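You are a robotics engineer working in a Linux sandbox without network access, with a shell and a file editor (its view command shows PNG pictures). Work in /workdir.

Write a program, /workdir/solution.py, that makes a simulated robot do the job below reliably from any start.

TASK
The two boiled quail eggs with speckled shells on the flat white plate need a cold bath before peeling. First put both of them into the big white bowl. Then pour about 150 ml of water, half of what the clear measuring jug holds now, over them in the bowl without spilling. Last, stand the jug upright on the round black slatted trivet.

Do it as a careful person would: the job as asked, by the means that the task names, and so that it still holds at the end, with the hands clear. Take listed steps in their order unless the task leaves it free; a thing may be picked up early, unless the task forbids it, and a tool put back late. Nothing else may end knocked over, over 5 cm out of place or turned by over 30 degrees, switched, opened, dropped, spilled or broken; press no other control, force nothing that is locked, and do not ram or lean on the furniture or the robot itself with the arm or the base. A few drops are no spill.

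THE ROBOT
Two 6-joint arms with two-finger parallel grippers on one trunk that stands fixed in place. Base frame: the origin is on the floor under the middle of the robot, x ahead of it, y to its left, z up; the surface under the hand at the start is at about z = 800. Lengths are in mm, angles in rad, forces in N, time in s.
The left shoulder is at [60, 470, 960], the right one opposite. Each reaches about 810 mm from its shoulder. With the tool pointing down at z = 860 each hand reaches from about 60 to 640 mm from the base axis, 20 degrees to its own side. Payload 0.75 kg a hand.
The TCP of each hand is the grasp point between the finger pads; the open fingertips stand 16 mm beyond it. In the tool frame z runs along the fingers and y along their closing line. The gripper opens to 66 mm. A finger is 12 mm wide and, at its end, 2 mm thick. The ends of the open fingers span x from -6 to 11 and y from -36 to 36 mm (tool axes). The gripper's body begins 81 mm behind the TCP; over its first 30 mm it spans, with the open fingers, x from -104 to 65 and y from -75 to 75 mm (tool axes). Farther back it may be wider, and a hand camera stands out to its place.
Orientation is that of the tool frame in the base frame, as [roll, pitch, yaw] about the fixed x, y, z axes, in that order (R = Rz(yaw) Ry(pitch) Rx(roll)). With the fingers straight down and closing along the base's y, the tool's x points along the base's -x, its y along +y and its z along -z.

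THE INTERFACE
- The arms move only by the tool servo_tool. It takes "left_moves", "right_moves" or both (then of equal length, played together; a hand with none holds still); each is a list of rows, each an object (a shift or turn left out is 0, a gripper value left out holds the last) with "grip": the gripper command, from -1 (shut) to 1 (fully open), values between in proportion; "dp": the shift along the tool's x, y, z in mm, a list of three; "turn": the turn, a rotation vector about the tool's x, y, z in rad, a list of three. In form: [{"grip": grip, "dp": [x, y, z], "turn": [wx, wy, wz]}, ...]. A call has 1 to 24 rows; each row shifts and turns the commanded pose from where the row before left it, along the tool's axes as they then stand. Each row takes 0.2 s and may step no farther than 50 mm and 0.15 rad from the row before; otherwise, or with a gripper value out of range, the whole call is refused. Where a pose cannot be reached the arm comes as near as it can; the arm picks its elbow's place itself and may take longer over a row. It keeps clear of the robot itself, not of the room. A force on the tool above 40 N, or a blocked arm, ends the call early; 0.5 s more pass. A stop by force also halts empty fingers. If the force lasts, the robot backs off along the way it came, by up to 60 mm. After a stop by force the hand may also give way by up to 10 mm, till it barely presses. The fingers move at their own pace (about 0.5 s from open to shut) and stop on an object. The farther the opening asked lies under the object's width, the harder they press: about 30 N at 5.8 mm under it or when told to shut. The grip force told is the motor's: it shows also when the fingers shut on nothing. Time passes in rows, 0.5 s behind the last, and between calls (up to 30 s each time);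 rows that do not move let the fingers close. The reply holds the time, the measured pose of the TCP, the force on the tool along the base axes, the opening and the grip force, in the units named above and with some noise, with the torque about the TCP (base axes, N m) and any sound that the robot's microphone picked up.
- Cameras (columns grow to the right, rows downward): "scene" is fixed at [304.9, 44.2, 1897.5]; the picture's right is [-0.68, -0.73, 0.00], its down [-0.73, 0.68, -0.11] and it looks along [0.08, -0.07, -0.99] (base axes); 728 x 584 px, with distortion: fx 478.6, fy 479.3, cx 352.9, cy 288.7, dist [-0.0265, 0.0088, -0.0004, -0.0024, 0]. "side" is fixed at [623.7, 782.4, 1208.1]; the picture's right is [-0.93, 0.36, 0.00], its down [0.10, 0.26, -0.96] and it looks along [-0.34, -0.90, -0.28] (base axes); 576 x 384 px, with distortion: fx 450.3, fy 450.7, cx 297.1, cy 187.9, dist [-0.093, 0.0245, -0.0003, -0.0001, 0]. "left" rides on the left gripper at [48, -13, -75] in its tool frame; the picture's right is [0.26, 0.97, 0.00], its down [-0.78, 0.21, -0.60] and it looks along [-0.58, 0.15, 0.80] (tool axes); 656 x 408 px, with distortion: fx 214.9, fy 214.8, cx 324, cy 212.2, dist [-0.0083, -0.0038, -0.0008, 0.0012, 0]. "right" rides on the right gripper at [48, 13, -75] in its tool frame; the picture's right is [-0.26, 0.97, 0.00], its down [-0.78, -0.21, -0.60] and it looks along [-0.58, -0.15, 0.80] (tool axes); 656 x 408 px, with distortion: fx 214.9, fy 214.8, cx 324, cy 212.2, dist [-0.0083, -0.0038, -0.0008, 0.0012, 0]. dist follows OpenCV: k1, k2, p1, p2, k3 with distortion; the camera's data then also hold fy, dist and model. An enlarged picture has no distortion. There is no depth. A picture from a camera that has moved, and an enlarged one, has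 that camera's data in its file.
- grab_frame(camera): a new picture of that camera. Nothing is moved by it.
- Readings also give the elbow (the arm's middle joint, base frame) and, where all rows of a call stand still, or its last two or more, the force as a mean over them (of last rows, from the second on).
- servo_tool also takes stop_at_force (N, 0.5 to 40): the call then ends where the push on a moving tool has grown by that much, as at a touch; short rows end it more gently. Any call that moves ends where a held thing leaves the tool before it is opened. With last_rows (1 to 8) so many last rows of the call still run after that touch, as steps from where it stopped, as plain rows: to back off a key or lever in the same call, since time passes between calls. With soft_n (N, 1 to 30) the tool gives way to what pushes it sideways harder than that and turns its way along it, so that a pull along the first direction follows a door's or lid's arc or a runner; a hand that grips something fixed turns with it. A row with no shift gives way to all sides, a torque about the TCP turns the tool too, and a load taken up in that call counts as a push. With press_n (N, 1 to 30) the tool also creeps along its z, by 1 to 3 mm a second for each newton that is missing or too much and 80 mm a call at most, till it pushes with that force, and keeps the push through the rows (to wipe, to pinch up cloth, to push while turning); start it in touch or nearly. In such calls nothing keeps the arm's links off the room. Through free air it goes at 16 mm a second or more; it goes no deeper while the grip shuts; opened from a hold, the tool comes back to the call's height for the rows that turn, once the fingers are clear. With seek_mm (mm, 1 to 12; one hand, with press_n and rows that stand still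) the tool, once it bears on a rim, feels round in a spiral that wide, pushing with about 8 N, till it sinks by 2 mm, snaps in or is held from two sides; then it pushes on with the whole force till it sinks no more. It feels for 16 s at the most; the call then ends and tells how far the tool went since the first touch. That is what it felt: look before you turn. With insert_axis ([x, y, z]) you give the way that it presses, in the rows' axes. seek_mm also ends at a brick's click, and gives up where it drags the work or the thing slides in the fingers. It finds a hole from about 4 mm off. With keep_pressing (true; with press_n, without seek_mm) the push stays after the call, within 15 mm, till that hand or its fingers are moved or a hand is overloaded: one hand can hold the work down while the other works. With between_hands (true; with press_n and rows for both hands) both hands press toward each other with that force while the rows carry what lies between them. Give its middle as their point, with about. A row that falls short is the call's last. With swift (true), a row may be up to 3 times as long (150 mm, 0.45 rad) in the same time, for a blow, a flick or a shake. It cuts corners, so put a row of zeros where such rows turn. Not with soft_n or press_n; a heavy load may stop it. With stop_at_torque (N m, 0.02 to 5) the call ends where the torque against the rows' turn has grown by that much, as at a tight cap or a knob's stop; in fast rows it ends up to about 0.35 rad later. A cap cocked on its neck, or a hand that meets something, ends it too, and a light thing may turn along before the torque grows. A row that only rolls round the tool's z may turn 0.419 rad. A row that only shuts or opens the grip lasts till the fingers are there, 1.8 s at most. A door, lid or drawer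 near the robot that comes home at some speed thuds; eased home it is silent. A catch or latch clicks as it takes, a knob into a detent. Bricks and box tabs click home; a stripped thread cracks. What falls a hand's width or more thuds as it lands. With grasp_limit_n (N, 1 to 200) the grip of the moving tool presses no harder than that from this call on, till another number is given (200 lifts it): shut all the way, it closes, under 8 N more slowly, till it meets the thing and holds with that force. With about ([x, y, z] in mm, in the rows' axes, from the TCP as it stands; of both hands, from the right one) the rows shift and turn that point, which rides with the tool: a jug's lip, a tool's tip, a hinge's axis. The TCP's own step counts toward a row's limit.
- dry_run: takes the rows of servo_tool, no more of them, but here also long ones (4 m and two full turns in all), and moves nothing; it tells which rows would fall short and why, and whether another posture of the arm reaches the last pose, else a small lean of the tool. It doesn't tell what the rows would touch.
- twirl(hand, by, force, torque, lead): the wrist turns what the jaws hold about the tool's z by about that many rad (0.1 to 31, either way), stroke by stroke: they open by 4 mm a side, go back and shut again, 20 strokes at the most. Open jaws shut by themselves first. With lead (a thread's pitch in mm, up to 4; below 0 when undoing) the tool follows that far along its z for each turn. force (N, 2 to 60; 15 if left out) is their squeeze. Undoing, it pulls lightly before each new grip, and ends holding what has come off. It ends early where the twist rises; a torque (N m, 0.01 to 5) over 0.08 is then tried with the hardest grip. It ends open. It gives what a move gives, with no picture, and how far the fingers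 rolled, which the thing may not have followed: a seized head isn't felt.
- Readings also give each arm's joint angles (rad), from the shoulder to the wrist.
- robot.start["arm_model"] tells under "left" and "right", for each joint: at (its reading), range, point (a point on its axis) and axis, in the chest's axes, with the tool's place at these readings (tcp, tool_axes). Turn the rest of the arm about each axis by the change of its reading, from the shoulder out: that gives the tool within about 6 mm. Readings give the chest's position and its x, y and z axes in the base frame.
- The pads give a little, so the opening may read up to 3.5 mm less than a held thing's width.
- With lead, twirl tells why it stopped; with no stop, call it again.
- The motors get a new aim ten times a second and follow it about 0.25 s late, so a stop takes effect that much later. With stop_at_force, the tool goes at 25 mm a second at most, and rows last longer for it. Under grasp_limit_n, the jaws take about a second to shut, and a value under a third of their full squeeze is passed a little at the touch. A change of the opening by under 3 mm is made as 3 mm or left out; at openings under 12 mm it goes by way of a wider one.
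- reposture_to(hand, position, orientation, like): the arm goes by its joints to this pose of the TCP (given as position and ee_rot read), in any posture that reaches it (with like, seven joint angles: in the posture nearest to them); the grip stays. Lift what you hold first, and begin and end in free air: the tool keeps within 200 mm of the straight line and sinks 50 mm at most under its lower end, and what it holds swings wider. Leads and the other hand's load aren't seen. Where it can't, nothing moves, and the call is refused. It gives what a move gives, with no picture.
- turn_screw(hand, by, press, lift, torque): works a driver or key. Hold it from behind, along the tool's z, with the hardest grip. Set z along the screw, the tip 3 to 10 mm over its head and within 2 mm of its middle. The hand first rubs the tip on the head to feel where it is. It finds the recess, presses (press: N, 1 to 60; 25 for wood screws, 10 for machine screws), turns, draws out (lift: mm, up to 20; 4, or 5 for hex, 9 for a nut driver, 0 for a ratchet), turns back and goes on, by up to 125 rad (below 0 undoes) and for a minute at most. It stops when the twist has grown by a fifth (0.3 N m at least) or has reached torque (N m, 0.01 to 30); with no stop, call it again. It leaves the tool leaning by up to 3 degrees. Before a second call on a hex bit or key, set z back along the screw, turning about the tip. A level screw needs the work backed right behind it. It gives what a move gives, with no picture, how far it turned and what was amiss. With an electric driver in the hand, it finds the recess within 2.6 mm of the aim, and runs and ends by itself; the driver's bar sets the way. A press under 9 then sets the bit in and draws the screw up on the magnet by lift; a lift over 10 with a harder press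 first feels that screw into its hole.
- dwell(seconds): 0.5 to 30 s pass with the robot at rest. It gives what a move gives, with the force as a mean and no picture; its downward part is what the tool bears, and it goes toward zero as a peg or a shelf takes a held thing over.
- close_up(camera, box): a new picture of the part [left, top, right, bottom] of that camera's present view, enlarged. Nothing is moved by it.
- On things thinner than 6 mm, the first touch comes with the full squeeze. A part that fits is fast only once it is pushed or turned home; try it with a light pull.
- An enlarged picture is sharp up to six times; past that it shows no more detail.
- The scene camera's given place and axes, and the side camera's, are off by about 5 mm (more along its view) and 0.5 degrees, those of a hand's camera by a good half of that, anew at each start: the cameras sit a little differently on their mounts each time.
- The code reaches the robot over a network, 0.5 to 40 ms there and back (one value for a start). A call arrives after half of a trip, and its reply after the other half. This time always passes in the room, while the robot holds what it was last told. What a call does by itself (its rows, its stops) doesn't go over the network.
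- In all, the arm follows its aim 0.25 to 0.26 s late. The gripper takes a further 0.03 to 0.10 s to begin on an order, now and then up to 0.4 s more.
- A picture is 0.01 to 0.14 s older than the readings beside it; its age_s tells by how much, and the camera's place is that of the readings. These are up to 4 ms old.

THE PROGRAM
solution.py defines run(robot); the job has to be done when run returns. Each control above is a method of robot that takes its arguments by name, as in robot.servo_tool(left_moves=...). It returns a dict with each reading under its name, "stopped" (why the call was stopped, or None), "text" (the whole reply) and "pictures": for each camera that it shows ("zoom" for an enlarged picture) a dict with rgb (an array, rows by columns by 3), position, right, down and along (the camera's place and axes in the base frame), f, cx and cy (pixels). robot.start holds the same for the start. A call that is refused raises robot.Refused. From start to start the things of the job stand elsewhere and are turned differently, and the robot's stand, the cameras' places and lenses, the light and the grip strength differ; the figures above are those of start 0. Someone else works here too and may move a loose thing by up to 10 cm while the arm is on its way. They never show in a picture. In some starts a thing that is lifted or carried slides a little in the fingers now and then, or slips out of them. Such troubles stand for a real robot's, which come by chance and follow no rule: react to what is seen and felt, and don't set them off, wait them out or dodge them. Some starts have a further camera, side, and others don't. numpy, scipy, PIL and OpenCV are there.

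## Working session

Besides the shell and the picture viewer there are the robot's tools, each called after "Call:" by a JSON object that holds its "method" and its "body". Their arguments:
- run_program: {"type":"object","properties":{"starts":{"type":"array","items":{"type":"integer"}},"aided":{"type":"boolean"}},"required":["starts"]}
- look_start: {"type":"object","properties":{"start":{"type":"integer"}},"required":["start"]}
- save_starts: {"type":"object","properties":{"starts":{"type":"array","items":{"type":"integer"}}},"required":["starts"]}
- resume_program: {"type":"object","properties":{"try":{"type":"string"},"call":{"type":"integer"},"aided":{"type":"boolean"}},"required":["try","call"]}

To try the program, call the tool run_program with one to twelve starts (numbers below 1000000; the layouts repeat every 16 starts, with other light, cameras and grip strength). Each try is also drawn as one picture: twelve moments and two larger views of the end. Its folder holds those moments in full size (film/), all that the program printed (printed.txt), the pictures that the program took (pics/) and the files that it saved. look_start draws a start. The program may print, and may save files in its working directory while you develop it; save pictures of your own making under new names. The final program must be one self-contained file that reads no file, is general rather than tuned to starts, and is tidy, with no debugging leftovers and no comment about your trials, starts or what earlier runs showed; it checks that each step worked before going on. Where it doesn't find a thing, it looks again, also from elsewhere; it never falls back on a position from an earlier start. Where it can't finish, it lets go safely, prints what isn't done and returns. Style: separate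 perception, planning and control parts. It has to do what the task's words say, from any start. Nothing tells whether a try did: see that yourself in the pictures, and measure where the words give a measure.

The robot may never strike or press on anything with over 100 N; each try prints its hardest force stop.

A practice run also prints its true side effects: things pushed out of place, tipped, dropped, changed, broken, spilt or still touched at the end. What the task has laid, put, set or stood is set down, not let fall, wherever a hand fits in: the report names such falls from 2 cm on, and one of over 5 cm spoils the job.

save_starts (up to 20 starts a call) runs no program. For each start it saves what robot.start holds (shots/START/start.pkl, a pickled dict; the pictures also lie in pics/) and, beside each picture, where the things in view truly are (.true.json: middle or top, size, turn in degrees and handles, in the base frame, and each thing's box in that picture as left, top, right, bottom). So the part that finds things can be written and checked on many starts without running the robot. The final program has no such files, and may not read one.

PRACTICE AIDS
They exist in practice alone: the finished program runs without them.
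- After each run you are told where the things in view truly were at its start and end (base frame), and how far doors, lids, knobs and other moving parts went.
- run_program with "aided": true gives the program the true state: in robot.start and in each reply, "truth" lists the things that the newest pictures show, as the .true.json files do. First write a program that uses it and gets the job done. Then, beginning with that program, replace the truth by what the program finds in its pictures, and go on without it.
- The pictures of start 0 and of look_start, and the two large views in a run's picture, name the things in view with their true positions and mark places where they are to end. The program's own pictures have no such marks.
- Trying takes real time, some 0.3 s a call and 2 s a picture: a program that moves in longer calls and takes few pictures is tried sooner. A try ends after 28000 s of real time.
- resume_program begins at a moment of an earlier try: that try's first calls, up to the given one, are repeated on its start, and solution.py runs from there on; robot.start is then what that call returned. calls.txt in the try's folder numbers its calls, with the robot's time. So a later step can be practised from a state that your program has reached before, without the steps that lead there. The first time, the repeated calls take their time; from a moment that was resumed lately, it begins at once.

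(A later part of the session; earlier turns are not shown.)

```bash
cd /workdir/dev; cat src/20_perception.py | head -420
```

```text
# ---------------------------------------------------------------------------------------------
# Perception
# ---------------------------------------------------------------------------------------------

WORK_MIDDLE, WORK_HALF = np.array([520.0, 0.0, 0.0]), (330, 680)


class View:
    """A picture and its camera. What is hidden or outside the picture reads as NaN."""

    def __init__(self, picture):
        self.rgb = np.array(picture['rgb'], np.float32)
        self.eye = np.array(picture['position'], float)
        u, _, vt = np.linalg.svd(np.array([picture[k] for k in ('right', 'down', 'along')], float).T)
        self.axes = u @ vt
        self.focal = np.array([picture['f'], picture.get('fy', picture['f'])], float)
        self.middle = np.array([picture['cx'], picture['cy']], float)
        self.dist = picture.get('dist', np.zeros(5))
        self.size = np.array(self.rgb.shape[1::-1])

    @property
    def tone(self):
        return np.log(self.rgb.mean(2) + 10)

    @property
    def yellow(self):
        return np.log(self.rgb[..., :2].mean(2) + 20) - np.log(self.rgb[..., 2] + 20)

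    @property
    def cyan(self):
        return np.log(self.rgb[..., 1:].mean(2) + 20) - np.log(self.rgb[..., 0] + 20)

    def project(self, points):
        local = (points - self.eye) @ self.axes
        flat = local[..., :2] / np.maximum(local[..., 2:], 1.0)
        x, y = flat[..., 0], flat[..., 1]
        k1, k2, p1, p2, k3 = self.dist
        r2 = np.minimum(x * x + y * y, 4.0)
        gain = 1 + r2 * (k1 + r2 * (k2 + r2 * k3))
        bent = np.stack([x * gain + 2 * p1 * x * y + p2 * (r2 + 2 * x * x),
                         y * gain + 2 * p2 * x * y + p1 * (r2 + 2 * y * y)], -1)
        return bent * self.focal + self.middle

    @property
    def frame(self):
        return pose(self.eye, self.axes)

    def place(self, frame):
        self.eye, self.axes = frame[:3, 3], frame[:3, :3]

    def pixels_per_mm(self, point):
        return self.focal[0] / ((point - self.eye) @ self.axes[:, 2])

    def box_around(self, points):
        """The part of the picture that holds the points, in the picture's own proportions."""
        pixels = self.project(points)
        low, high = pixels.min(0), pixels.max(0)
        half = min(((high - low) / self.size).max(), 1.0) * self.size / 2
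        middle = np.clip((low + high) / 2, half, self.size - half)
        return [int(v) for v in (*(middle - half), *(middle + half))]

    def hide(self, points):
        """Blanks out the convex body that has these corners."""
        hull = cv2.convexHull(np.clip(self.project(points), -1e4, 1e4).astype(np.int32))
        mask = cv2.fillConvexPoly(np.zeros(self.rgb.shape[:2], np.uint8), hull, 1)
        grow = 2 * int(self.focal[0] / 45) + 1
        self.rgb[cv2.dilate(mask, np.ones((grow, grow), np.uint8)) > 0] = np.nan


def sample(image, pixels):
    return map_coordinates(image, [pixels[..., 1], pixels[..., 0]], order=1, cval=np.nan)


def blur(image, sigma):
    return cv2.GaussianBlur(image, (0, 0), max(sigma, 0.3))


class Chart:
    """A level plane as it looks from straight above, on a grid in mm."""

    def __init__(self, view, image, centre, half, step):
        xs, ys = (np.arange(-h, h + step / 2, step) for h in np.broadcast_to(half, 2))
        self.step = step
        self.points = centre + np.stack([*np.meshgrid(xs, ys, indexing='ij'), np.zeros((len(xs), len(ys)))], -1)
        self.image = sample(blur(image, 0.4 * step * view.pixels_per_mm(centre)), view.project(self.points))

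    def rings(self, radii, rate, count=60):
        """For each cell the mean, over all directions, of `rate` of the values found at those distances."""
        pad = int(max(radii) / self.step) + 2
        wide = np.pad(self.image, pad, constant_values=np.nan)
        rows, columns = self.image.shape
        total = np.zeros_like(self.image)
        for way in direction(angles(count))[:, :2]:
            cells = pad + np.rint(np.outer(radii, way) / self.step).astype(int)
            total += np.nan_to_num(rate(*(wide[i:i + rows, j:j + columns] for i, j in cells)))
        return total / count

    def peaks(self, score, apart, count):
        """The best places as (score, point), no two of them nearer than `apart`."""
        score, found = np.nan_to_num(score, nan=-np.inf), []
        for _ in range(count):
            cell = np.unravel_index(score.argmax(), score.shape)
            found.append((score[cell], self.points[cell]))
            score = np.where(span(self.points, self.points[cell]) < apart, -np.inf, score)
        return found


def brighter_inside(limit):
    return lambda inner, outer: np.clip((inner - outer) / limit, -0.5, 1)


def bright_line(limit):
    return lambda inner, middle, outer: np.clip((middle - np.maximum(inner, outer)) / limit, -0.3, 1)


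def normals_of(pixels):
    """Unit normals of a curve in a picture; outward for one that runs anticlockwise as seen from above."""
    along = np.gradient(pixels, axis=0)
    return np.stack([-along[:, 1], along[:, 0]], -1) / (np.linalg.norm(along, axis=-1, keepdims=True) + 1e-9)


def balanced(kernel):
    """The kernel with its positive and its negative part each scaled to a sum of one."""
    return kernel / np.where(kernel > 0, kernel[kernel > 0].sum(), -kernel[kernel < 0].sum())


TAPS = np.linspace(-3, 3, 19)
BELL = np.exp(-TAPS ** 2 / 2)
EDGE_KERNELS = {'drop': balanced(-TAPS * BELL), 'line': balanced((1 - TAPS ** 2) * BELL)}


def trace(image, pixels, reach, width, kind):
    """Looks across a curve for a 'drop' in brightness or a bright 'line'.

    Gives the best place by each point, the curve's normal there and the contrast (NaN where hidden).
    """
    normals = normals_of(pixels)
    step = width / 3
    offsets = np.arange(-int(reach / step) - 9, int(reach / step) + 10) * step
    profile = sample(image, pixels[:, None] + offsets[:, None] * normals[:, None])
    response = correlate1d(profile, EDGE_KERNELS[kind], axis=1)[:, 9:-9]
    best = np.nan_to_num(response, nan=-np.inf).argmax(1)
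    contrast = np.where(np.isnan(response[:, response.shape[1] // 2]), np.nan, response[np.arange(len(best)), best])
    return pixels + offsets[9 + best, None] * normals, normals, contrast


@dataclass
class Fit:
    """A fitted shape: its parameters and, curve by curve, how many points it has, has in view and has on an edge."""
    values: np.ndarray
    points: np.ndarray
    seen: np.ndarray
    hits: np.ndarray

    def in_view(self):
        return self.seen.sum() / self.points.sum()

    def matched(self, curves=slice(None)):
        return self.hits[curves].sum() / max(self.seen[curves].sum(), 1)


def fit_curves(view, curves, kinds, start, spread, reaches, width, contrast):
    """Fits the parameters of `curves`, which gives curves in space, to edges of the given kinds in a picture.

    `spread` is how far each parameter may stray; `reaches` (how far to look, pass by pass) and `width`
    (the blur of an edge) are in mm.
    """
    start, spread = np.array(start, float), np.array(spread, float)
    values, scale = start, view.pixels_per_mm(curves(start)[0].mean(0))
    width, tone = max(width * scale, 0.8), view.tone
    for reach in reaches:
        traces = [trace(tone, view.project(curve), reach * scale, width, kind)
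                  for curve, kind in zip(curves(values), kinds)]
        found, normals, strength = (np.concatenate(part) for part in zip(*traces))
        good, slack = strength > contrast, max(reach * scale / 6, width / 2)

        def misses(trial):
            return good * np.nan_to_num(((view.project(np.vstack(curves(trial))) - found) * normals).sum(1)) / slack

        def residuals(trial):
            miss = misses(trial)
            return np.r_[np.sign(miss) * np.sqrt(np.log1p(miss * miss)), (trial - start) / spread]

        values = least_squares(residuals, values, x_scale=spread, max_nfev=25).x
    points = np.array([len(part[0]) for part in traces])
    on_edge = good & (abs(misses(values)) < 2)
    seen, hits = np.add.reduceat([np.isfinite(strength), on_edge], np.cumsum(points) - points, 1, int)
    return Fit(values, points, seen, hits)


def find_white_disc(view, radius, height, near=None):
    """The middle of the rim of a white dish, or None."""
    centre, half = (WORK_MIDDLE, WORK_HALF) if near is None else (near, radius + 150)
    chart = Chart(view, view.tone, at_height(centre, height), half, 3.0)
    white = np.nanpercentile(chart.image, 98)
    score = chart.rings([radius - 6, radius + 6], brighter_inside(0.4))
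    for ring in (0.55, 0.85):
        score += chart.rings([ring * radius], lambda tone: np.clip(tone - white + 0.45, -0.5, 0.1), 24)
    for _, point in chart.peaks(score, radius / 2, 2):
        fit = fit_curves(view, lambda v: [circle(point + v, radius)], ['drop'],
                         (0, 0, 0), (20, 20, 6), (10, 5, 4), 2, 0.2)
        has_rim = fit.in_view() * fit.matched() > 0.4 and abs(fit.values[2]) < 30
        inside = sample(view.tone, view.project(circle(point, 0.8 * radius)))
        if has_rim and np.nanpercentile(inside, 65) > white - 0.4:
            return level_with(view, point + fit.values, height)
    return None


def level_with(view, point, height):
    """The point at that height which the camera sees in the same place."""
    return view.eye + (point - view.eye) * (height - view.eye[2]) / (point[2] - view.eye[2])


def find_cups(view):
    """The middles of the rims of the cups that stand about."""
    chart = Chart(view, np.log(view.rgb.max(2) + 10), at_height(WORK_MIDDLE, CUP_RIM), WORK_HALF, 2.5)
    score = chart.rings([CUP_RADIUS - 3, CUP_RADIUS + 6], brighter_inside(0.8))
    return [point for value, point in chart.peaks(score, 90, 4) if value > 0.55]


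def slat_waves(chart):
    """The chart's fine detail times a wave of the slats' pitch, for each direction in turn."""
    filled = np.where(np.isnan(chart.image), np.nanmedian(chart.image), chart.image)
    detail = np.clip(filled - blur(filled, 9 / chart.step), -0.2, 0.2)
    for way in direction(np.linspace(0, np.pi, 45, endpoint=False)):
        yield detail * np.exp(2j * np.pi * (chart.points @ way) / SLAT_PITCH)


def trivet_guesses(view):
    """Places with stripes of the trivet's pitch, the likeliest first."""
    chart = Chart(view, view.tone, at_height(WORK_MIDDLE, TRIVET_TOP), WORK_HALF, 3.0)
    score = np.max([np.hypot(blur(wave.real, 13), blur(wave.imag, 13)) for wave in slat_waves(chart)], axis=0)
    score[chart.points[..., 0] < STAND_FRONT + TRIVET_RADIUS] = 0
    return [point for value, point in chart.peaks(score, TRIVET_RADIUS, 3) if value > 0.012]


def fit_trivet(view, guess, reach=40):
    """The middle of the trivet's top from a close picture, by a ring with slats in it; or None."""
    def stands_out(ring, gap):
        return np.clip((ring - gap) / 0.3, -0.3, 1)

    chart = Chart(view, view.tone, guess, TRIVET_RADIUS + reach, 1.0)
    score = sum(chart.rings(TRIVET_RADIUS + np.array([-5, beside]), stands_out, 90) for beside in (-12, 2))
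    value, point = chart.peaks(score, 1, 1)[0]
    if value < 0.7:
        return None
    inside = Chart(view, view.tone, point, 76, 2.0)
    stripes = max(abs(wave[span(inside.points, point) < 76].mean()) for wave in slat_waves(inside))
    return point if stripes > 0.018 else None


def jug_top_curves(jug):
    """The rim and the two sides of the handle's upper arm."""
    turn, arm = angles(150), np.linspace(-66, -88, 14)
    radius = JUG_RADIUS + SPOUT_LENGTH * np.exp(-(turn / 0.314) ** 2)
    sides = [np.outer(arm[::side], (1, 0, 0)) + (0, side * HANDLE_TOP_WIDTH / 2, HANDLE_TOP) for side in (1, -1)]
    return [transform(jug, curve) for curve in (radius[:, None] * direction(turn) + JUG_HEIGHT * UP, *sides)]


JUG_TOP_KINDS = ('line', 'drop', 'drop')


def jug_guesses(view, foot=COUNTER):
    """Places with a thin bright ring above a pale disc of water, as the middle of the jug's rim."""
    rim = Chart(view, view.tone, at_height(WORK_MIDDLE, foot + JUG_HEIGHT), WORK_HALF, 2.0)
    water = Chart(view, view.tone, at_height(WORK_MIDDLE, foot + 35), WORK_HALF, 2.0)
    disc = cv2.dilate(water.rings([46, 55], brighter_inside(0.15), 40), np.ones((7, 7), np.uint8))
    score = rim.rings(JUG_RADIUS + np.array([-4, 0, 4]), bright_line(0.08)) + 0.5 * disc
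    return [point for _, point in rim.peaks(score, 50, 5)]


def find_rim(view, guess, reach):
    """How clearly a close picture shows the jug's rim near the guess, and where its middle is."""
    chart = Chart(view, view.tone, guess, JUG_RADIUS + reach + 5, 0.8)
    return chart.peaks(chart.rings(JUG_RADIUS + np.array([-2.4, 0, 2.4]), bright_line(0.08), 90), 1, 1)[0]


def fit_jug(view, guess):
    """The pose of an upright jug from a close picture, given roughly the middle of its rim; or None."""
    foot = find_rim(view, guess, 20)[1] - JUG_HEIGHT * UP
    tone, scale = view.tone, view.pixels_per_mm(guess)

    def evidence(yaw):
        curves = zip(jug_top_curves(pose(foot, rot('z', yaw))), JUG_TOP_KINDS, (0.8, 2.0, 2.0))
        return sum(np.nansum(np.clip(trace(tone, view.project(curve), near * scale, 0.7 * scale, kind)[2], 0, 0.08))
                   for curve, kind, near in curves)

    fit = fit_curves(view, lambda v: jug_top_curves(pose(foot + v[:3], rot('z', v[3]))), JUG_TOP_KINDS,
                     (0, 0, 0, max(angles(120), key=evidence)), (5, 5, 15, 0.2), (2.5, 1.5, 1.5), 0.7, 0.03)
    if fit.in_view() < 0.6 or fit.matched(0) < 0.55:
        return None
    rim = level_with(view, foot + fit.values[:3] + JUG_HEIGHT * UP, guess[2])
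    return pose(rim - JUG_HEIGHT * UP, rot('z', fit.values[3]))


def loose_egg_guesses(view, near):
    """Small bright spots on the dark counter around a place."""
    chart = Chart(view, view.tone, at_height(near, COUNTER + EGG_WIDTH / 2), 380, 2.5)
    score = chart.rings([6, 24], brighter_inside(0.6), 16)
    return [point for value, point in chart.peaks(score, 30, 6) if value > 0.5]


def find_eggs(view, middle, radius):
    """The eggs within `radius` of `middle`, at its height: blobs yellower than a dish or brighter than the counter."""
    chart = Chart(view, view.yellow, middle, radius + 25, 0.7)
    tone = Chart(view, view.tone, middle, radius + 25, 0.7).image
    inside = (span(chart.points, middle) < radius + 12) & np.isfinite(tone)
    if inside.sum() < 2000:
        return []
    ground, brightest = np.percentile(tone[inside], (40, 97))
    if middle[2] > COUNTER + EGG_WIDTH / 2 + 2:
        white = np.percentile(tone[inside], 75)
        tint = blur(chart.image - np.median(chart.image[inside & (tone > white - 0.3)]), 1.0)
        lit = inside & (tone > white - 1.1)
        mask = lit & (tint > max(0.05, 0.5 * np.nanpercentile(tint[lit], 100 - 100 * 500 / lit.sum())))
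    else:
        mask = inside & (tone > ground + max(0.25, 0.4 * (brightest - ground)))
    mask = cv2.morphologyEx(mask.astype(np.uint8), cv2.MORPH_OPEN, np.ones((5, 5), np.uint8))
    eggs = []
    for contour in cv2.findContours(mask, cv2.RETR_EXTERNAL, cv2.CHAIN_APPROX_NONE)[0]:
        body = cv2.fillConvexPoly(np.zeros_like(mask), cv2.convexHull(contour), 1) > 0
        eggs += eggs_in_blob(view, chart.points[body], chart.step)
    return eggs


def eggs_in_blob(view, points, step):
    """No egg, one egg or two that touch, from the cells of a blob."""
    centre = points.mean(0)
    sight = (centre - view.eye) / np.linalg.norm(centre - view.eye)
    share = len(points) * step ** 2 * abs(sight[2]) / (np.pi / 4 * EGG_LENGTH * EGG_WIDTH)
    slant = direction(bearing(sight))
    upright = (points - centre) - np.outer((points - centre) @ slant, slant) * (1 - abs(sight[2]))
    spreads, axes = np.linalg.eigh(np.cov(upright[:, :2].T) + 1e-3 * np.eye(2))
    if 1.5 < share < 2.8 and spreads[1] > 2 * spreads[0]:
        half = upright[:, :2] @ axes[:, 1] > 0
        return eggs_in_blob(view, points[half], step) + eggs_in_blob(view, points[~half], step)
    return [Egg(centre, bearing(axes[:, 1]))] if 0.45 < share < 1.5 and spreads[1] < 4 * spreads[0] else []


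def crest(places, values, reach):
    """The middle of the highest peak of the values, from the part that stands above half its height."""
    peak = values.argmax()
    near = slice(max(peak - reach, 0), peak + reach + 1)
    return np.average(places[near], weights=np.maximum(values[near] - values[peak] / 2, 0))


def water_in_jug(view, jug):
    """How much water a close picture from above shows in a standing jug, by its far shore; None if that is unclear."""
    fit = fit_curves(view, lambda v: jug_top_curves(shifted(jug, v)), JUG_TOP_KINDS,
                     (0, 0, 0), (8, 8, 20), (2.5, 1.5, 1.5), 0.7, 0.03)
    foot, levels = jug[:3, 3] + fit.values, np.arange(20, 90, 0.25)
    ways, tone = direction(bearing(foot - view.eye) + np.linspace(-1, 1, 40)), blur(view.tone, 1.0)
    shores = foot + water_radius(levels)[:, None, None] * ways + levels[:, None, None] * UP
    wet, dry = (sample(tone, view.project(shores + beyond * ways)) for beyond in (0.0, 1.4))
    drop = np.median(np.nan_to_num(wet - dry), axis=1)
    return float(jug_content(crest(levels, drop, 40))) if drop.max() > 0.08 else None


def water_in_bowl(view, bowl):
    """How much water a close picture shows in the bowl, by its bluish disc; None if the bowl is not in that place."""
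    fit = fit_curves(view, lambda v: [circle(bowl + v, BOWL_RADIUS)], ['drop'],
                     (0, 0, 0), (8, 8, 15), (8, 5, 3, 3), 1.2, 0.2)
    middle = bowl + fit.values
    if fit.matched() < 0.3 or span(level_with(view, middle, BOWL_RIM), bowl) > 6:
        return None
    radii = np.arange(46, 96, 0.25)
    depth = BOWL_RIM - np.interp(radii, *np.transpose(BOWL_PROFILE))
    pixels = view.project(middle + radii[:, None] * direction(angles(180))[:, None] - depth[:, None] * UP)
    tone, cyan = sample(view.tone, pixels), sample(blur(view.cyan, 1.0), pixels)
    cyan = cyan[tone[:, radii > 60].min(1) > np.nanpercentile(tone, 90) - 0.9]
    if len(cyan) < 40:
        return None
    tint = np.median(cyan - cyan[:, -20:].mean(1, keepdims=True), axis=0)
    drop = tint[:-10] - tint[10:]
    if drop.max() < 0.018:
        return 0.0
    edge = crest(radii[5:-5], drop, 12)
    band, pool = np.interp([edge - 1.7, edge - 11], radii, tint)
    rippled = edge > 62.5 and band < 1.35 * pool
    return float(np.interp(edge + MENISCUS * rippled, *np.transpose(BOWL_CONTENT)))


HAND_SPREAD = np.array([15, 15, 12, 0.06, 0.06, 0.04])
SEAT_SPREAD = np.array([2.5, 2, 3, 0.006, 0.006, 0.006])


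def hand_error(values, tcp):
    """The motion from where a hand is thought to be to where it is: a shift and a turn about its TCP."""
    return shifted(turned_about(tcp, rotation(values[3:6])), values[:3])


def likely_shifts(view, curves, kinds, reach, count=4):
    """The shifts of the camera, up to `reach`, that best lay the curves on edges of the picture."""
    scale, tone, step = view.pixels_per_mm(curves[0].mean(0)), view.tone, reach / 9
    down, right = np.gradient(blur(tone, 0.7 * step * scale) * scale * step / 0.06)
    ridge = np.nan_to_num(np.clip((blur(tone, 0.7 * scale) - blur(tone, 2 * scale)) / 0.04, 0, 1))
    ridge = blur(cv2.dilate(ridge, np.ones((3, 3))), scale)
    shifts = step * np.array(list(itertools.product(range(-9, 10), range(-9, 10), range(-6, 7))))
    score = -0.004 * (shifts / step ** 2 * shifts).sum(1)
    for curve, kind in zip(curves, kinds):
        pixels, normals = view.project(curve[::2] - shifts[:, None]), normals_of(view.project(curve))[::2]
        drop = -sample(right, pixels) * normals[:, 0] - sample(down, pixels) * normals[:, 1]
        score += np.nansum(sample(ridge, pixels) if kind == 'line' else np.clip(drop, -0.3, 1), axis=1)
    best = []
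    for _ in range(count):
        best.append(shifts[score.argmax()])
        score[np.linalg.norm(shifts - best[-1], axis=1) < 3 * step] = -np.inf
    return best


def sight_dish(view, tcp, centre, radius):
    """The hand's error from its own picture of a white dish whose rim is known; or None."""
    rim = circle(centre, radius, 180)
    fits = [fit_curves(view, lambda v: [transform(np.linalg.inv(hand_error(v, tcp)), rim)], ['drop'],
                       (*shift, 0, 0, 0), HAND_SPREAD, (14, 8, 4, 3), 1.0, 0.25)
            for shift in likely_shifts(view, [rim], ['drop'], 45, 3)]
    fits = [fit for fit in fits if np.linalg.norm(fit.values[:3]) < 38 and np.linalg.norm(fit.values[3:]) < 0.14]
    fit = max(fits, key=lambda fit: fit.hits.sum(), default=None)
    return hand_error(fit.values, tcp) if fit and fit.in_view() > 0.3 and fit.matched() > 0.65 else None
```

```bash
cd /workdir/dev; sed -n 420,490p src/20_perception.py; cat src/30_planning.py | head -330
```

```text
def cone_outline(eye, low, high, count):
    """The left side, the right side and the near foot of an upright cone, given by (radius, height) at its ends."""
    radius, height = np.linspace(low, high, count).T[..., None]
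    at_eye = low[0] + (high[0] - low[0]) * (eye[2] - low[1]) / (high[1] - low[1])
    half = np.arccos(np.clip(at_eye / np.hypot(*eye[:2]), -1, 1))
    left, right = (radius * direction(bearing(eye) + side * half) + height * UP for side in (-1, 1))
    return left[::-1], right, low[0] * direction(bearing(eye) + np.linspace(-half, half, 2 * count)) + low[1] * UP


def jug_curves(jug, eye, level):
    """The edges that an upright jug shows to an eye nearby: those of its top, of the handle's bar and of the water."""
    eye = transform(np.linalg.inv(jug), eye)[0]
    bar, section = np.array([-HANDLE_RADIUS, 0, 0]), np.array([HANDLE_THICKNESS / 2, HANDLE_WIDTH / 2, 1])
    outline = cone_outline((eye - bar) / section, (1, HANDLE_END + 8), (1, 110), 24)
    sides = [bar + section * side for side in outline[:2]]
    arc = np.linspace(-1, 1, 7)[:, None]
    end = bar + 4 * np.sin(arc) * direction(bearing(eye - bar) + np.pi / 2) + (HANDLE_END + 4 - 4 * np.cos(arc)) * UP
    handle = [curve - np.outer(curve[:, 2] - PINCH_HEIGHT, (0.05, 0, 0)) for curve in (*sides, end)]
    wall = cone_outline(eye, (JUG_FLOOR_RADIUS, JUG_FLOOR), (water_radius(level), level), 14)
    shores = [water_radius(level) * direction(bearing(eye) + turn) + level * UP
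              for turn in (np.linspace(1.2, -1.2, 28), np.pi + np.linspace(-1.4, 1.4, 24))]
    return jug_top_curves(jug) + [transform(jug, curve) for curve in (*handle, *wall, *shores)]


JUG_KINDS, HANDLE_CURVES = JUG_TOP_KINDS + 8 * ('drop',), slice(1, 6)


def sight_jug(view, tcp, jug, level, afresh):
    """The hand's error from its own picture of the jug, with water at about that level; or None.

    Unless it is asked to search afresh, it takes the error to be small.
    """
    def curves(values):
        return jug_curves(np.linalg.inv(hand_error(values, tcp)) @ jug, view.eye, values[6])

    shifts = likely_shifts(view, jug_curves(jug, view.eye, level), JUG_KINDS, 27) if afresh else [np.zeros(3)]
    spread = np.r_[HAND_SPREAD / (2 if afresh else 10), 3]
    fit = max((fit_curves(view, curves, JUG_KINDS, (*shift, 0, 0, 0, level), spread, (6, 4, 3, 2, 2), 0.8, 0.04)
               for shift in shifts), key=lambda fit: fit.hits.sum())
    if fit.in_view() < 0.25 or fit.matched() < 0.45 or fit.matched(HANDLE_CURVES) < 0.28:
        return None
    return hand_error(fit.values, tcp)


def finger_outline(opening):
    """The edges that the fingertips show to the hand's camera, in the tool frame."""
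    edges = [np.linspace((14.0, 13.6, -12), (8.8, 3.2, 13), 20), np.linspace((6, 0.3, 16.4), (-2, 0.2, 15.7), 6),
             np.linspace((-2.6, 0.5, 13), (-16.2, 4.2, -25), 20)]
    return [((edge + (0, opening / 2, 0)) * (1, side, 1))[::-side] for side in (-1, 1) for edge in edges]


def sight_fingers(view, opening):
    """The error of a camera's place in the tool frame, from its picture of the open fingers; or None."""
    edges, kinds = finger_outline(opening), 6 * ['drop']
    fit = max((fit_curves(view, lambda v: [transform(np.linalg.inv(hand_error(v, view.eye)), edge) for edge in edges],
                          kinds, (*shift, 0, 0, 0), SEAT_SPREAD, (2.5, 1.5, 1.2), 0.5, 0.12)
               for shift in likely_shifts(view, edges, kinds, 9)), key=lambda fit: fit.hits.sum())
    return hand_error(fit.values, view.eye) if fit.matched() > 0.9 else None


def finger_points(opening, side):
    """Points on one finger's edges in the tool frame."""
    sections = ((16, 6, 0, 2), (0, 11, 1, 10), (-20, 19, 3, 20), (-40, 27, 5, 27), (-60, 24, 6, 28), (-80, 20, 6, 28))
    return np.array([(2 + x, side * (opening / 2 + y), z)
                     for z, width, inner, outer in sections for x in (-width, width) for y in (inner, outer)], float)


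# ---------------------------------------------------------------------------------------------
# Planning
# ---------------------------------------------------------------------------------------------

def wrist_of(poses):
    return poses[..., :3, 3] - HAND_LENGTH * poses[..., :3, 2]


def joints_for(hand, poses):
    """Joint angles for each pose, elbow up and wrist bent forward; out of reach the arm is straight."""
    wrist = wrist_of(poses) - SHOULDERS[hand]
    reach = np.linalg.norm(wrist, axis=-1)

    def corner(a, b, opposite):
        return np.arccos(np.clip((a * a + b * b - opposite * opposite) / (2 * a * b), -1, 1))

    waist = bearing(wrist)
    shoulder = np.arccos(wrist[..., 2] / reach) - corner(UPPER_ARM, reach, FOREARM) - ELBOW_BEND
    elbow = np.pi - corner(UPPER_ARM, FOREARM, reach) + ELBOW_BEND
    forearm = rot('z', waist) @ rot('y', shoulder + elbow - np.pi / 2)
    m = np.swapaxes(forearm, -1, -2) @ poses[..., :3, :3] @ rot('y', -np.pi / 2)
    return np.stack([waist, shoulder, elbow, np.arctan2(m[..., 1, 0], -m[..., 2, 0]),
                     np.arccos(np.clip(m[..., 0, 0], -1, 1)), np.arctan2(m[..., 0, 1], m[..., 0, 2])], -1)


def within_reach(hand, frame, reach=FULL_REACH):
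    """The pose, drawn toward the shoulder if the wrist would be farther from it than `reach`."""
    wrist = wrist_of(frame) - SHOULDERS[hand]
    return shifted(frame, wrist * min(0.0, reach / np.linalg.norm(wrist) - 1))


def elbow_for(hand, joints):
    lean = joints[..., 1:2] + ELBOW_BEND
    return SHOULDERS[hand] + UPPER_ARM * (np.sin(lean) * direction(joints[..., 0]) + np.cos(lean) * UP)


def pose_for(hand, joints):
    forearm = rot('z', joints[0]) @ rot('y', joints[1] + joints[2] - np.pi / 2)
    axes = forearm @ rot('x', joints[3]) @ rot('y', joints[4]) @ rot('x', joints[5]) @ rot('y', np.pi / 2)
    return pose(elbow_for(hand, joints) + FOREARM * forearm[:, 0] + HAND_LENGTH * axes[:, 2], axes)


def arm_balls(hand, poses):
    """Centres and radii of balls that cover the wrist, the forearm and the upper arm."""
    wrist, elbow = wrist_of(poses), elbow_for(hand, joints_for(hand, poses))
    chains = [(poses[:, :3, 3] - 125 * poses[:, :3, 2], wrist, 3), (wrist, elbow, 7), (elbow, SHOULDERS[hand], 6)]
    centres = np.stack([a + t * (b - a) for a, b, n in chains for t in np.arange(n) / n], 1)
    return centres, np.full(centres.shape[1], 34.0)


def hand_points(hand, opening):
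    """Points on the gripper's surface in the tool frame."""
    side = 1 if hand == 'right' else -1
    grid = itertools.product
    rail = [*grid((-20, 0, 20), np.linspace(-75, 75, 9), [-81]), *grid((-32, 32), np.linspace(-75, 75, 9), (-92, -104))]
    camera = [(x, 13 * side + y, z) for x, z in ((44, -84), (58, -71), (66, -84), (52, -96)) for y in (-12, 12)]
    mount = [(x, y, z) for x, z in ((-97, -100), (-104, -124), (-78, -108), (-58, -116), (-64, -142))
             for y in (-22, 0, 22)]
    return np.vstack([finger_points(opening, -1), finger_points(opening, 1), rail, camera, mount])


def jug_points():
    """Points on the jug's surface in its own frame."""
    rings = [circle(h * UP, np.interp(h, [0, JUG_HEIGHT], [JUG_BASE_RADIUS, JUG_RADIUS]), 16)
             for h in np.linspace(0, JUG_HEIGHT, 6)]
    handle = list(itertools.product([-HANDLE_RADIUS - 5], (-11, 11), (35, 60, 85, 110, 130)))
    return np.vstack([*rings, handle, LIP])


@dataclass
class Solid:
    """A thing that is round or square as seen from above, with its outline as (distance from the axis, height)."""
    axis: np.ndarray
    profile: list
    square: bool = False


def post(axis, radius, top, square=False):
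    return Solid(axis, [(0, top), (radius, top), (radius + 1, COUNTER)], square)


def obstacles(world, with_jug=True):
    things = [Solid(world.bowl, BOWL_PROFILE), Solid(world.plate, PLATE_PROFILE)]
    things += [post(cup, CUP_RADIUS + 1, CUP_RIM + 2) for cup in world.cups]
    if world.bowl is not None and world.plate is not None:
        things += [post(world.middle + place, half, top, square=True) for place, half, top in FITTINGS]
    if with_jug and world.jug is not None:
        foot, top = world.jug[:3, 3], world.jug[2, 3] + JUG_HEIGHT
        things += [post(foot, JUG_RADIUS + SPOUT_LENGTH, top), post(foot - 82 * world.jug[:3, 0], 22, top - 8)]
    return [thing for thing in things if thing.axis is not None]


def gap_to(points, things):
    """For each point, the distance to the nearest of the things; below zero inside one."""
    gap = np.full(points.shape[:-1], np.inf)
    for thing in things:
        corners = np.array(thing.profile, float)
        radius = abs(points - thing.axis)[..., :2].max(-1) if thing.square else span(points, thing.axis)
        near = (radius < corners[-1, 0] + 80) & (points[..., 2] < corners[:, 1].max() + 80)
        flat = np.stack([radius[near], points[..., 2][near]], -1)[:, None]
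        start, edge = corners[:-1], np.diff(corners, axis=0)
        along = np.clip(((flat - start) * edge).sum(-1) / (edge * edge).sum(-1), 0, 1)
        distance = np.linalg.norm(flat - start - along[..., None] * edge, axis=-1).min(-1)
        inside = flat[:, 0, 1] < np.interp(flat[:, 0, 0], *corners.T, right=-np.inf)
        gap[near] = np.minimum(gap[near], np.where(inside, -distance, distance))
    return gap


def clearance(hand, poses, carried, things):
    """The least distance of the arm, and of points `carried` in its tool frame, from the things and the robot."""
    points = transform(poses, carried)
    balls, radii = arm_balls(hand, poses)
    stand = np.maximum(points[..., 0] - STAND_FRONT, points[..., 2] - STAND_TOP)
    bases = [post(shoulder, 85, 1010) for shoulder in SHOULDERS.values()]
    bases.append(post(park_pose(OTHER_HAND[hand])[:3, 3], 125, 1400))
    upper_arm = np.linalg.norm(points[:, :, None] - balls[:, None, -6:], axis=-1) - 45
    return min(gaps.min() for gaps in (gap_to(points, things + bases), gap_to(balls, things) - radii, stand, upper_arm))


def strain(hand, poses):
    """0 for a way on which the arm is at ease, more near its limits, infinite past them."""
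    poses = np.asarray(poses)
    joints = joints_for(hand, poses)
    reach = np.linalg.norm(wrist_of(poses) - SHOULDERS[hand], axis=-1)
    margins = [(592 - reach.max()) / 40, (1.17 - joints[:, 1].max()) / 0.1, (2.95 - joints[:, 2].max()) / 0.25,
               (joints[:, 4].min() - 0.2) / 0.3, (2.12 - joints[:, 4].max()) / 0.15,
               (2.95 - abs(joints[:, [3, 5]]).max()) / 0.3, (2.4 - abs(joints[:, 0]).max()) / 0.3]
    if len(poses) > 1 and abs(np.diff(joints, axis=0)).max() > 1.5:
        return np.inf
    return sum(shortfall(margin) for margin in margins)


def overload(hand, poses, payload, weight, strength):
    """Cost of raising the shoulder, along a way, against more than its strength; `payload` is in the tool frame."""
    poses = np.asarray(poses)
    joints = joints_for(hand, poses)
    places = (elbow_for(hand, joints), wrist_of(poses), poses[:, :3, 3], transform(poses, payload)[:, 0])
    levers = [((place - SHOULDERS[hand]) * direction(joints[:, 0])).sum(-1) / 1000 for place in places]
    excess = np.maximum(np.dot((*ARM_WEIGHTS, weight), levers) - strength, 0)
    return 30 * np.maximum(-np.diff(joints[:, 1]), 0) @ excess[1:]


def shortfall(margin):
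    return np.inf if margin < 0 else (1 - min(margin, 1)) ** 2


def way_cost(hand, poses, carried, things, least=6.0):
    cost = strain(hand, poses)
    if np.isfinite(cost):
        cost += 2 * shortfall((clearance(hand, np.asarray(poses), carried, things) - least) / 22)
    return cost


def cheapest(options):
    """The (cost, choice) pairs that can be done, the best first."""
    return sorted((option for option in options if np.isfinite(option[0])), key=lambda option: option[0])


def park_pose(hand):
    """Folded back out of the overhead camera's way; the hand's camera has the robot's stand behind the fingers."""
    side = 1 if hand == 'right' else -1
    return pose(at_height(SHOULDERS[hand] + 290 * direction(1.66 * side), 1130), pointing_down(2.86 * side))


def lookout_poses(hand):
    """Poses from which a hand's camera overlooks its side of the counter."""
    headings = np.array([0.3, 0.75, 1.2]) * (1 if hand == 'right' else -1)
    return [pose(at_height(SHOULDERS[hand] + 380 * direction(heading), 1100), pointing_down(heading, 0.1))
            for heading in headings]


def joint_way(hand, start, goal, carried, things):
    """Poses of an even move of all joints, arched upward as far as the things below need; or None."""
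    first, last = joints_for(hand, np.array([start, goal]))
    least = min(25, clearance(hand, np.array([start, goal]), carried, things) - 1)
    count = int(max(abs(last - first) / (0.07, 0.07, 0.07, 0.12, 0.1, 0.12))) + 3
    for arch in (0.0, 0.15, 0.3, 0.5):
        poses = [pose_for(hand, first + t * (last - first) - np.sin(np.pi * t) * arch * np.eye(6)[1])
                 for t in np.linspace(0, 1, count)[1:]]
        if clearance(hand, np.array(poses), carried, things) >= least:
            return poses
    return None


EGG_IN_TOOL = np.array([2.0, 0.0, 8.5])
EGG_OPENING, EGG_RELEASE, EGG_SQUEEZE = 44.0, 38.0, 5.0
EGG_CARRY_HEIGHT = 950.0


def egg_pose(centre, heading, pitch, spin=0.0):
    axes = pointing_down(heading, pitch) @ rot('z', spin)
    return pose(centre - axes @ EGG_IN_TOOL, axes)


def over(frame, height):
    return shifted(frame, (height - frame[2, 3]) * UP)


def look_from(hand, low, rim):
    """The pose, above `low` or nearer to a dish, from which the hand's camera takes in the dish's rim."""
    place = at_height(nearer_to(low[:3, 3], rim, 50), max(EGG_CARRY_HEIGHT, rim[2] + 115))
    return within_reach(hand, pose(place, low[:3, :3]), EASY_REACH + 8)


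def egg_way_cost(world, hand, low, opening, others):
    """Cost of going straight down to a pose at which the fingertips are just above what an egg lies on."""
    if not np.isfinite(strain(hand, [low])):
        return np.inf
    high = within_reach(hand, over(low, EGG_CARRY_HEIGHT), EASY_REACH)
    poses, points = np.array([high, *line(high, low, 40)]), hand_points(hand, opening)
    tips = points[:, 2] > -1
    cost = way_cost(hand, poses, points[~tips], obstacles(world), least=7)
    gap = gap_to(transform(low, points[tips]), obstacles(world)).min()
    nearest = gap_to(transform(low, points), [post(egg.centre, 16, egg.centre[2] + 12) for egg in others]).min()
    return cost + 2 * shortfall((gap + 6) / 10) + 2 * shortfall((nearest + 3) / 14)


def egg_pick_options(world, hand, egg):
    """Ways to pinch an egg across its width, as (heading, pitch)."""
    others = [other for other in world.eggs if other is not egg]
    options = []
    for flip, skew, pitch in itertools.product((0, np.pi), (0, -0.3, 0.3, -0.6, 0.6), (0, -0.25, 0.25, 0.38, 0.5)):
        heading = egg.yaw + flip + skew
        low = egg_pose(egg.centre, heading, pitch)
        cost = egg_way_cost(world, hand, low, EGG_OPENING, others) + 0.6 * world.doubt(hand, low)
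        options.append((cost + 3 * skew ** 2 + 2 * abs(pitch), (heading, pitch)))
    return cheapest(options)


def egg_place_options(world, hand):
    """Poses at which a held egg lies on the bowl's floor, beside the middle and clear of an egg already there.

    A bowl at the edge of the reach calls for a finer search, with the hand spun and the egg just above the floor.
    """
    others = [egg for egg in world.eggs if world.in_bowl(egg)]
    middle = at_height(world.bowl, BOWL_FLOOR + EGG_WIDTH / 2)
    outward = bearing(middle - SHOULDERS[hand])

    def option(side, radius, turn, pitch, spin, gap):
        spot = middle + radius * direction(outward + side) + gap * UP
        low = egg_pose(spot, outward + turn, pitch, spin)
        cost = 2 * shortfall((min((span(spot, egg.centre) for egg in others), default=np.inf) - 28) / 16)
        cost += egg_way_cost(world, hand, low, EGG_RELEASE, others) if np.isfinite(cost) else 0
        return cost + 0.3 * abs(turn) + pitch + 0.2 * abs(np.cos(side)) + 0.3 * abs(spin) + gap / 10, low

    plain = itertools.product(angles(8), [23], (0, -0.5, 0.5), (0, 0.25, 0.45, 0.6), [0], [0])
    fine = itertools.product(angles(12), (20, 32), [0], (0.15, 0.25, 0.35, 0.45, 0.55), (0, -0.7, 0.7), (0, 7))
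    options = cheapest(itertools.starmap(option, plain))
    return options if options and options[0][0] < 1.5 else cheapest([*options, *itertools.starmap(option, fine)])


def relay_spots(world):
    """Where an egg can lie on the way, as (price, centre): on the plate or, if need be, on the counter beside it."""
    under = at_height(world.plate, COUNTER + EGG_WIDTH / 2)
    beside = [spot for gap in (48, 85) for spot in circle(under, PLATE_RADIUS + gap, 24)]
    return ([(0.0, spot) for spot in circle(at_height(world.plate, PLATE_FLOOR + EGG_WIDTH / 2), 42, 12)]
            + [(2.0, spot) for spot in beside if spot[0] < world.middle[0] + 60 and world.is_free(spot, 40)])


def egg_relay_options(world, hand):
    """Poses at which a hand can lay an egg down so that the other hand can take it to the bowl."""
    other = OTHER_HAND[hand]
    options = []
    for place_cost, _ in egg_place_options(world, other)[:1]:
        for price, spot in relay_spots(world):
            yaw = bearing(spot - SHOULDERS[other])
            for pick_cost, _ in egg_pick_options(world, other, Egg(spot, yaw))[:1]:
                for low in (egg_pose(spot, heading, 0.0) for heading in (yaw, yaw + np.pi)):
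                    cost = egg_way_cost(world, hand, low, EGG_RELEASE, world.eggs)
                    options.append((price + place_cost + pick_cost + cost, low))
    return cheapest(options)


@dataclass
class EggMove:
    """Which hand takes which egg how and, if it can't reach the bowl, where it leaves the egg for the other hand."""
    hand: str
    egg: Egg
    heading: float
    pitch: float
    relay: np.ndarray = None


def plan_egg(world, relay_price=2.5):
    """The easiest next move of an egg toward the bowl; or None."""
    picks = [(cost, EggMove(hand, egg, *pick)) for hand in SHOULDERS for egg in world.eggs if not world.in_bowl(egg)
             for cost, pick in egg_pick_options(world, hand, egg)[:1]]
    places = {hand: egg_place_options(world, hand)[:1] for hand in SHOULDERS}
    options = cheapest((cost + more, move) for cost, move in picks for more, _ in places[move.hand])
    if not options or options[0][0] > relay_price:
        for cost, move in picks:
            rest = replace(world, eggs=[egg for egg in world.eggs if egg is not move.egg])
            options += [(cost + more + relay_price, replace(move, relay=low))
                        for more, low in egg_relay_options(rest, move.hand)[:1]]
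    return cheapest(options)[0][1] if options else None


@dataclass(frozen=True)
class HandleGrasp:
    """A pinch across the thickness of the jug's handle, from one side and slantwise from above."""
    hand: str
    side: int
    pitch: float
    skew: float = 0.0
    flip: bool = True

    OPENING = 28.0

    def in_jug(self, sag=0.0):
        """The tool's pose in the jug's frame, when the jug has sagged by `sag` toward its spout."""
        axes = pointing_down(self.side * np.pi / 2 + self.skew, self.pitch) @ rot('z', np.pi * self.flip)
        return pose(np.array([-HANDLE_RADIUS, 0, PINCH_HEIGHT]) - 2 * axes[:, 2], rot('y', -sag) @ axes)

    def approach(self, jug):
        """The poses above the jug, at the start of the last stretch, and at the pinch."""
        pinch = jug @ self.in_jug()
        ready = shifted(pinch, -62 * pinch[:3, 2])
        return [shifted(ready, (50 if self.flip else 90) * UP), ready, pinch]

    def viewpoint(self, world):
        """Where to look at the jug from; a camera under the fingers needs a little more distance, if there is room."""
        above = self.approach(world.jug)[0]
        away = 55 * UP - 70 * direction(bearing(above[:3, 2]))
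        for share in () if self.flip else (1.0, 0.6):
            way = line(above, shifted(above, share * away))
            if way_cost(self.hand, way, hand_points(self.hand, self.OPENING), obstacles(world)) < 1.5:
                return way[-1]
        return above

    def price(self):
```

```bash
cd /workdir/dev; sed -n 331,540p src/30_planning.py
```

```text
        return abs(self.pitch - 0.98) * 3 + abs(self.skew) * 6

    def effort(self, poses, filling, strength):
        """Cost to the shoulder of taking the jug through the poses."""
        middle = transform(np.linalg.inv(self.in_jug(SAG)), 45 * UP)
        return overload(self.hand, poses, middle, JUG_WEIGHT[filling], strength)

    def load(self, sag):
        """Points of the gripper and of the jug in it, in the tool frame."""
        jug = transform(np.linalg.inv(self.in_jug(sag)), jug_points())
        return np.vstack([hand_points(self.hand, HANDLE_THICKNESS), jug])


SAG = 0.09
CARRY_HEIGHT = 935.0
DRY_TILT, STEEPEST_TILT, POURED_PER_RAD = 0.9, 1.36, 1000.0
HANDLE_GRASPS = [HandleGrasp(*choice) for choice in
                 itertools.product(SHOULDERS, (-1, 1), (0.87, 0.96, 1.08), (0.0, -0.12, 0.12), (False, True))]


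def pouring_pose(target, heading, tilt):
    """The jug's pose at a tilt, with its lip just short of the target and its wall clear of the bowl's rim."""
    slope = tilt + 0.14
    height = BOWL_RIM + 36 * np.cos(tilt) ** 0.5 + min(146 * np.cos(slope), 100 / np.tan(slope))
    axes = rot('z', heading) @ rot('y', tilt)
    return pose(at_height(target - 20 * direction(heading), height) - axes @ LIP, axes)


def swing(hand, start, goal, long_way=False):
    """Poses that carry a jug upright from `start` to `goal`; it rises early and sinks late."""
    shoulder = SHOULDERS[hand]
    a, b = wrist_of(start) - shoulder, wrist_of(goal) - shoulder
    waist = wrap(bearing(b) - bearing(a))
    change = goal[:3, :3] @ start[:3, :3].T
    spin = wrap(bearing(change[:, 0]) - waist)
    spin = waist + spin - long_way * np.sign(spin) * 2 * np.pi
    rest = rotation_vector(start[:3, :3].T @ rot('z', -spin) @ goal[:3, :3])
    count = int(max(np.linalg.norm(b - a) / 25, abs(spin) / 0.12)) + 2
    poses = []
    for t in np.linspace(0, 1, count):
        axes = rot('z', t * spin) @ start[:3, :3] @ rotation(t * rest)
        rise = t ** 4 if b[2] < a[2] else 1 - (1 - t) ** 4
        radius = (1 - t) * np.hypot(*a[:2]) + t * np.hypot(*b[:2])
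        wrist = shoulder + radius * direction(bearing(a) + t * waist) + (a[2] + rise * (b[2] - a[2])) * UP
        poses.append(pose(wrist + HAND_LENGTH * axes[:, 2], axes))
    return poses


def carry_way(world, grasp, start, goal):
    """The better way round for a held jug, as (cost, poses)."""
    things, load = obstacles(world, with_jug=False), grasp.load(SAG)
    for long_way in (False, True):
        poses = swing(grasp.hand, start, goal, long_way)
        cost = way_cost(grasp.hand, poses, load, things, least=10)
        if np.isfinite(cost):
            return 0.3 * cost + 0.01 * len(poses), poses
    return np.inf, None


def lifted(grasp, jug, height=CARRY_HEIGHT):
    return shifted(jug, (height - jug[2, 3]) * UP) @ grasp.in_jug(SAG)


def rest_cost(world, grasp, jug, height, taking):
    """Cost of taking the jug from a pose, or leaving it there, by way of a height straight above it."""
    above, ready, pinch = grasp.approach(jug)
    away = above if taking else shifted(ready, 40 * UP)
    empty = [away, *line(away, ready, 45), *line(ready, pinch, 20)]
    loaded = [pinch, *line(pinch, lifted(grasp, jug, height), 45)]
    if not np.isfinite(strain(grasp.hand, empty + loaded)):
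        return np.inf
    things = obstacles(world, with_jug=False)
    return max(way_cost(grasp.hand, empty, hand_points(grasp.hand, grasp.OPENING), things),
               way_cost(grasp.hand, loaded, grasp.load(0), things))


def pour_options(world, grasp, eye, strength):
    """Headings from which the jug can be tipped over the bowl while the water stays in view of `eye`."""
    things, load, held = obstacles(world, with_jug=False), grasp.load(SAG), grasp.in_jug(SAG)
    shore = circle(at_height(world.bowl, BOWL_FLOOR + 15), 70, 24)
    options = []
    for heading in angles(24):
        poses = np.array([pouring_pose(world.bowl, heading, tilt) @ held for tilt in np.linspace(0, 1.35, 10)])
        cost = way_cost(grasp.hand, poses, load, things, least=8)
        if np.isfinite(cost):
            balls, radii = arm_balls(grasp.hand, poses[-2:-1])
            gripper = transform(poses[-2], hand_points(grasp.hand, HANDLE_THICKNESS))
            seen = in_sight(eye, shore, np.vstack([balls[0], gripper]), np.r_[radii, np.full(len(gripper), 14.0)])
            cost += grasp.effort(poses, 'full', strength) + grasp.effort(poses[::-1], 'half', strength)
            options.append((cost + 3 * shortfall((seen.mean() - 0.35) / 0.55), heading))
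    return cheapest(options)


def in_sight(eye, points, centres, radii):
    """Which of the points are not hidden from the eye by any of the balls."""
    rays = points - eye
    rays /= np.linalg.norm(rays, axis=-1, keepdims=True)
    return (np.linalg.norm(np.cross((centres - eye)[None], rays[:, None]), axis=-1) > radii).all(1)


def trivet_options(world, grasp):
    """Poses on the trivet at which the jug can be left, each with the height to come in at."""
    inward = direction(bearing(SHOULDERS[grasp.hand] - world.trivet))
    options = []
    for yaw, offset in itertools.product(angles(36), (0.0, 16.0)):
        jug = pose(world.trivet + offset * inward, rot('z', yaw))
        if np.isfinite(strain(grasp.hand, [jug @ grasp.in_jug()])):
            for height, price in ((CARRY_HEIGHT, 0.0), (TRIVET_TOP + 55, 0.1)):
                options.append((rest_cost(world, grasp, jug, height, False) + price + offset / 25, (jug, height)))
    return cheapest(options)


def stopping_places(world):
    """Where the jug can be stood down on the way: where it is, and on the free counter between there and the bowl."""
    here = world.jug[:3, 3]
    turns = bearing(here - world.bowl) + np.array([-0.2, 0.0, 0.2])
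    beside = at_height(world.bowl, COUNTER) + (BOWL_RADIUS + JUG_RADIUS + 28) * direction(turns)
    return [here] + [place for place in beside
                     if 30 < span(place, here) < 160 and place[0] < here[0] + 20 and world.is_free(place, JUG_RADIUS)]


@dataclass
class Leg:
    """One spell of holding the jug: how it is held, the heading to pour at (or None) and where it is left."""
    grasp: HandleGrasp
    heading: float
    rest: np.ndarray
    height: float


class JugPlanner:
    """Finds the way to pour and to bring the jug to the trivet.

    Where no one grasp serves for all of it, the jug is turned and stood down on the way for a new grasp.
    Each search gives (cost, leg), and `full` tells whether the water is still to be poured.
    """
    NONE, STOP_PRICE = (np.inf, None), 2.2

    def __init__(self, world, eye, strength):
        self.world, self.strength = world, strength
        self.stops = [pose(place, rot('z', yaw)) for place in stopping_places(world) for yaw in angles(24)]
        self.pours = cache(lambda grasp: pour_options(world, grasp, eye, strength)[:8])
        self.trivet_rests = cache(lambda grasp: trivet_options(world, grasp))
        self.after_stop = cache(lambda stop, full: self.take(self.stops[stop], full, self.to_trivet, 8.0)[0])

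    def plan(self, full):
        """The next leg for a jug that stands."""
        return self.with_stop_if_need_be(self.take(self.world.jug, full, self.to_trivet, np.inf),
                                         lambda bound: self.take(self.world.jug, full, self.to_stop, bound))

    def plan_on(self, grasp, start, full):
        """The rest of the leg for a jug that is held."""
        return self.with_stop_if_need_be(self.to_trivet(grasp, start, full, np.inf),
                                         lambda bound: self.to_stop(grasp, start, full, bound))

    def with_stop_if_need_be(self, direct, search):
        return direct if direct[0] < self.STOP_PRICE + 1 else min(direct, search(direct[0]), key=lambda found: found[0])

    def take(self, jug, full, onward, bound):
        best = self.NONE
        for cost, grasp in cheapest((rest_cost(self.world, grasp, jug, CARRY_HEIGHT, True) + grasp.price(), grasp)
                                    for grasp in HANDLE_GRASPS):
            pinch, top = jug @ grasp.in_jug(), lifted(grasp, jug)
            cost += self.effort(grasp, line(pinch, top), full) + 1.2 * self.world.doubt(grasp.hand, pinch)
            if cost < bound - 0.3:
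                more, leg = onward(grasp, top, full, bound - cost)
                if cost + more < bound:
                    best, bound = (cost + more, leg), cost + more
        return best

    def to_trivet(self, grasp, start, full, bound):
        return self.route(grasp, start, full, full, self.trivet_rests(grasp), bound)

    def to_stop(self, grasp, start, full, bound):
        best = self.NONE
        costs = cheapest((rest_cost(self.world, grasp, stop, CARRY_HEIGHT, False) + self.STOP_PRICE
                          + span(stop[:3, 3], self.world.jug[:3, 3]) / 200, index)
                         for index, stop in enumerate(self.stops))
        for pour in (True, False) if full else (False,):
            if not pour or self.pours(grasp):
                rests = cheapest((cost + self.after_stop(index, full and not pour), (self.stops[index], CARRY_HEIGHT))
                                 for cost, index in costs if cost < bound - 0.5)
                best = min(best, self.route(grasp, start, full, pour, rests, bound), key=lambda found: found[0])
                bound = min(bound, best[0])
        return best

    def route(self, grasp, start, full, pour, rests, bound):
        """The best way under `bound` from the tool pose `start`, by a pour if asked, to one of the rests."""
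        best = self.NONE
        if not rests or rests[0][0] >= bound:
            return best
        for cost, heading in self.pours(grasp) if pour else [(0.0, None)]:
            via = start
            if pour and cost + rests[0][0] < bound:
                via = pouring_pose(self.world.bowl, heading, 0.0) @ grasp.in_jug(SAG)
                cost += self.carrying(grasp, start, via, full)
            for price, (rest, height) in rests[:30]:
                if cost + price >= bound - 0.2:
                    break
                total = cost + price + self.carrying(grasp, via, lifted(grasp, rest, height), full and not pour)
                if total < bound:
                    best, bound = (total, Leg(grasp, heading, rest, height)), total
        return best

    def carrying(self, grasp, start, goal, full):
        cost, poses = carry_way(self.world, grasp, start, goal)
        return cost + self.effort(grasp, poses, full) if poses else cost

    def effort(self, grasp, poses, full):
        return grasp.effort(poses, 'full' if full else 'half', self.strength)
```

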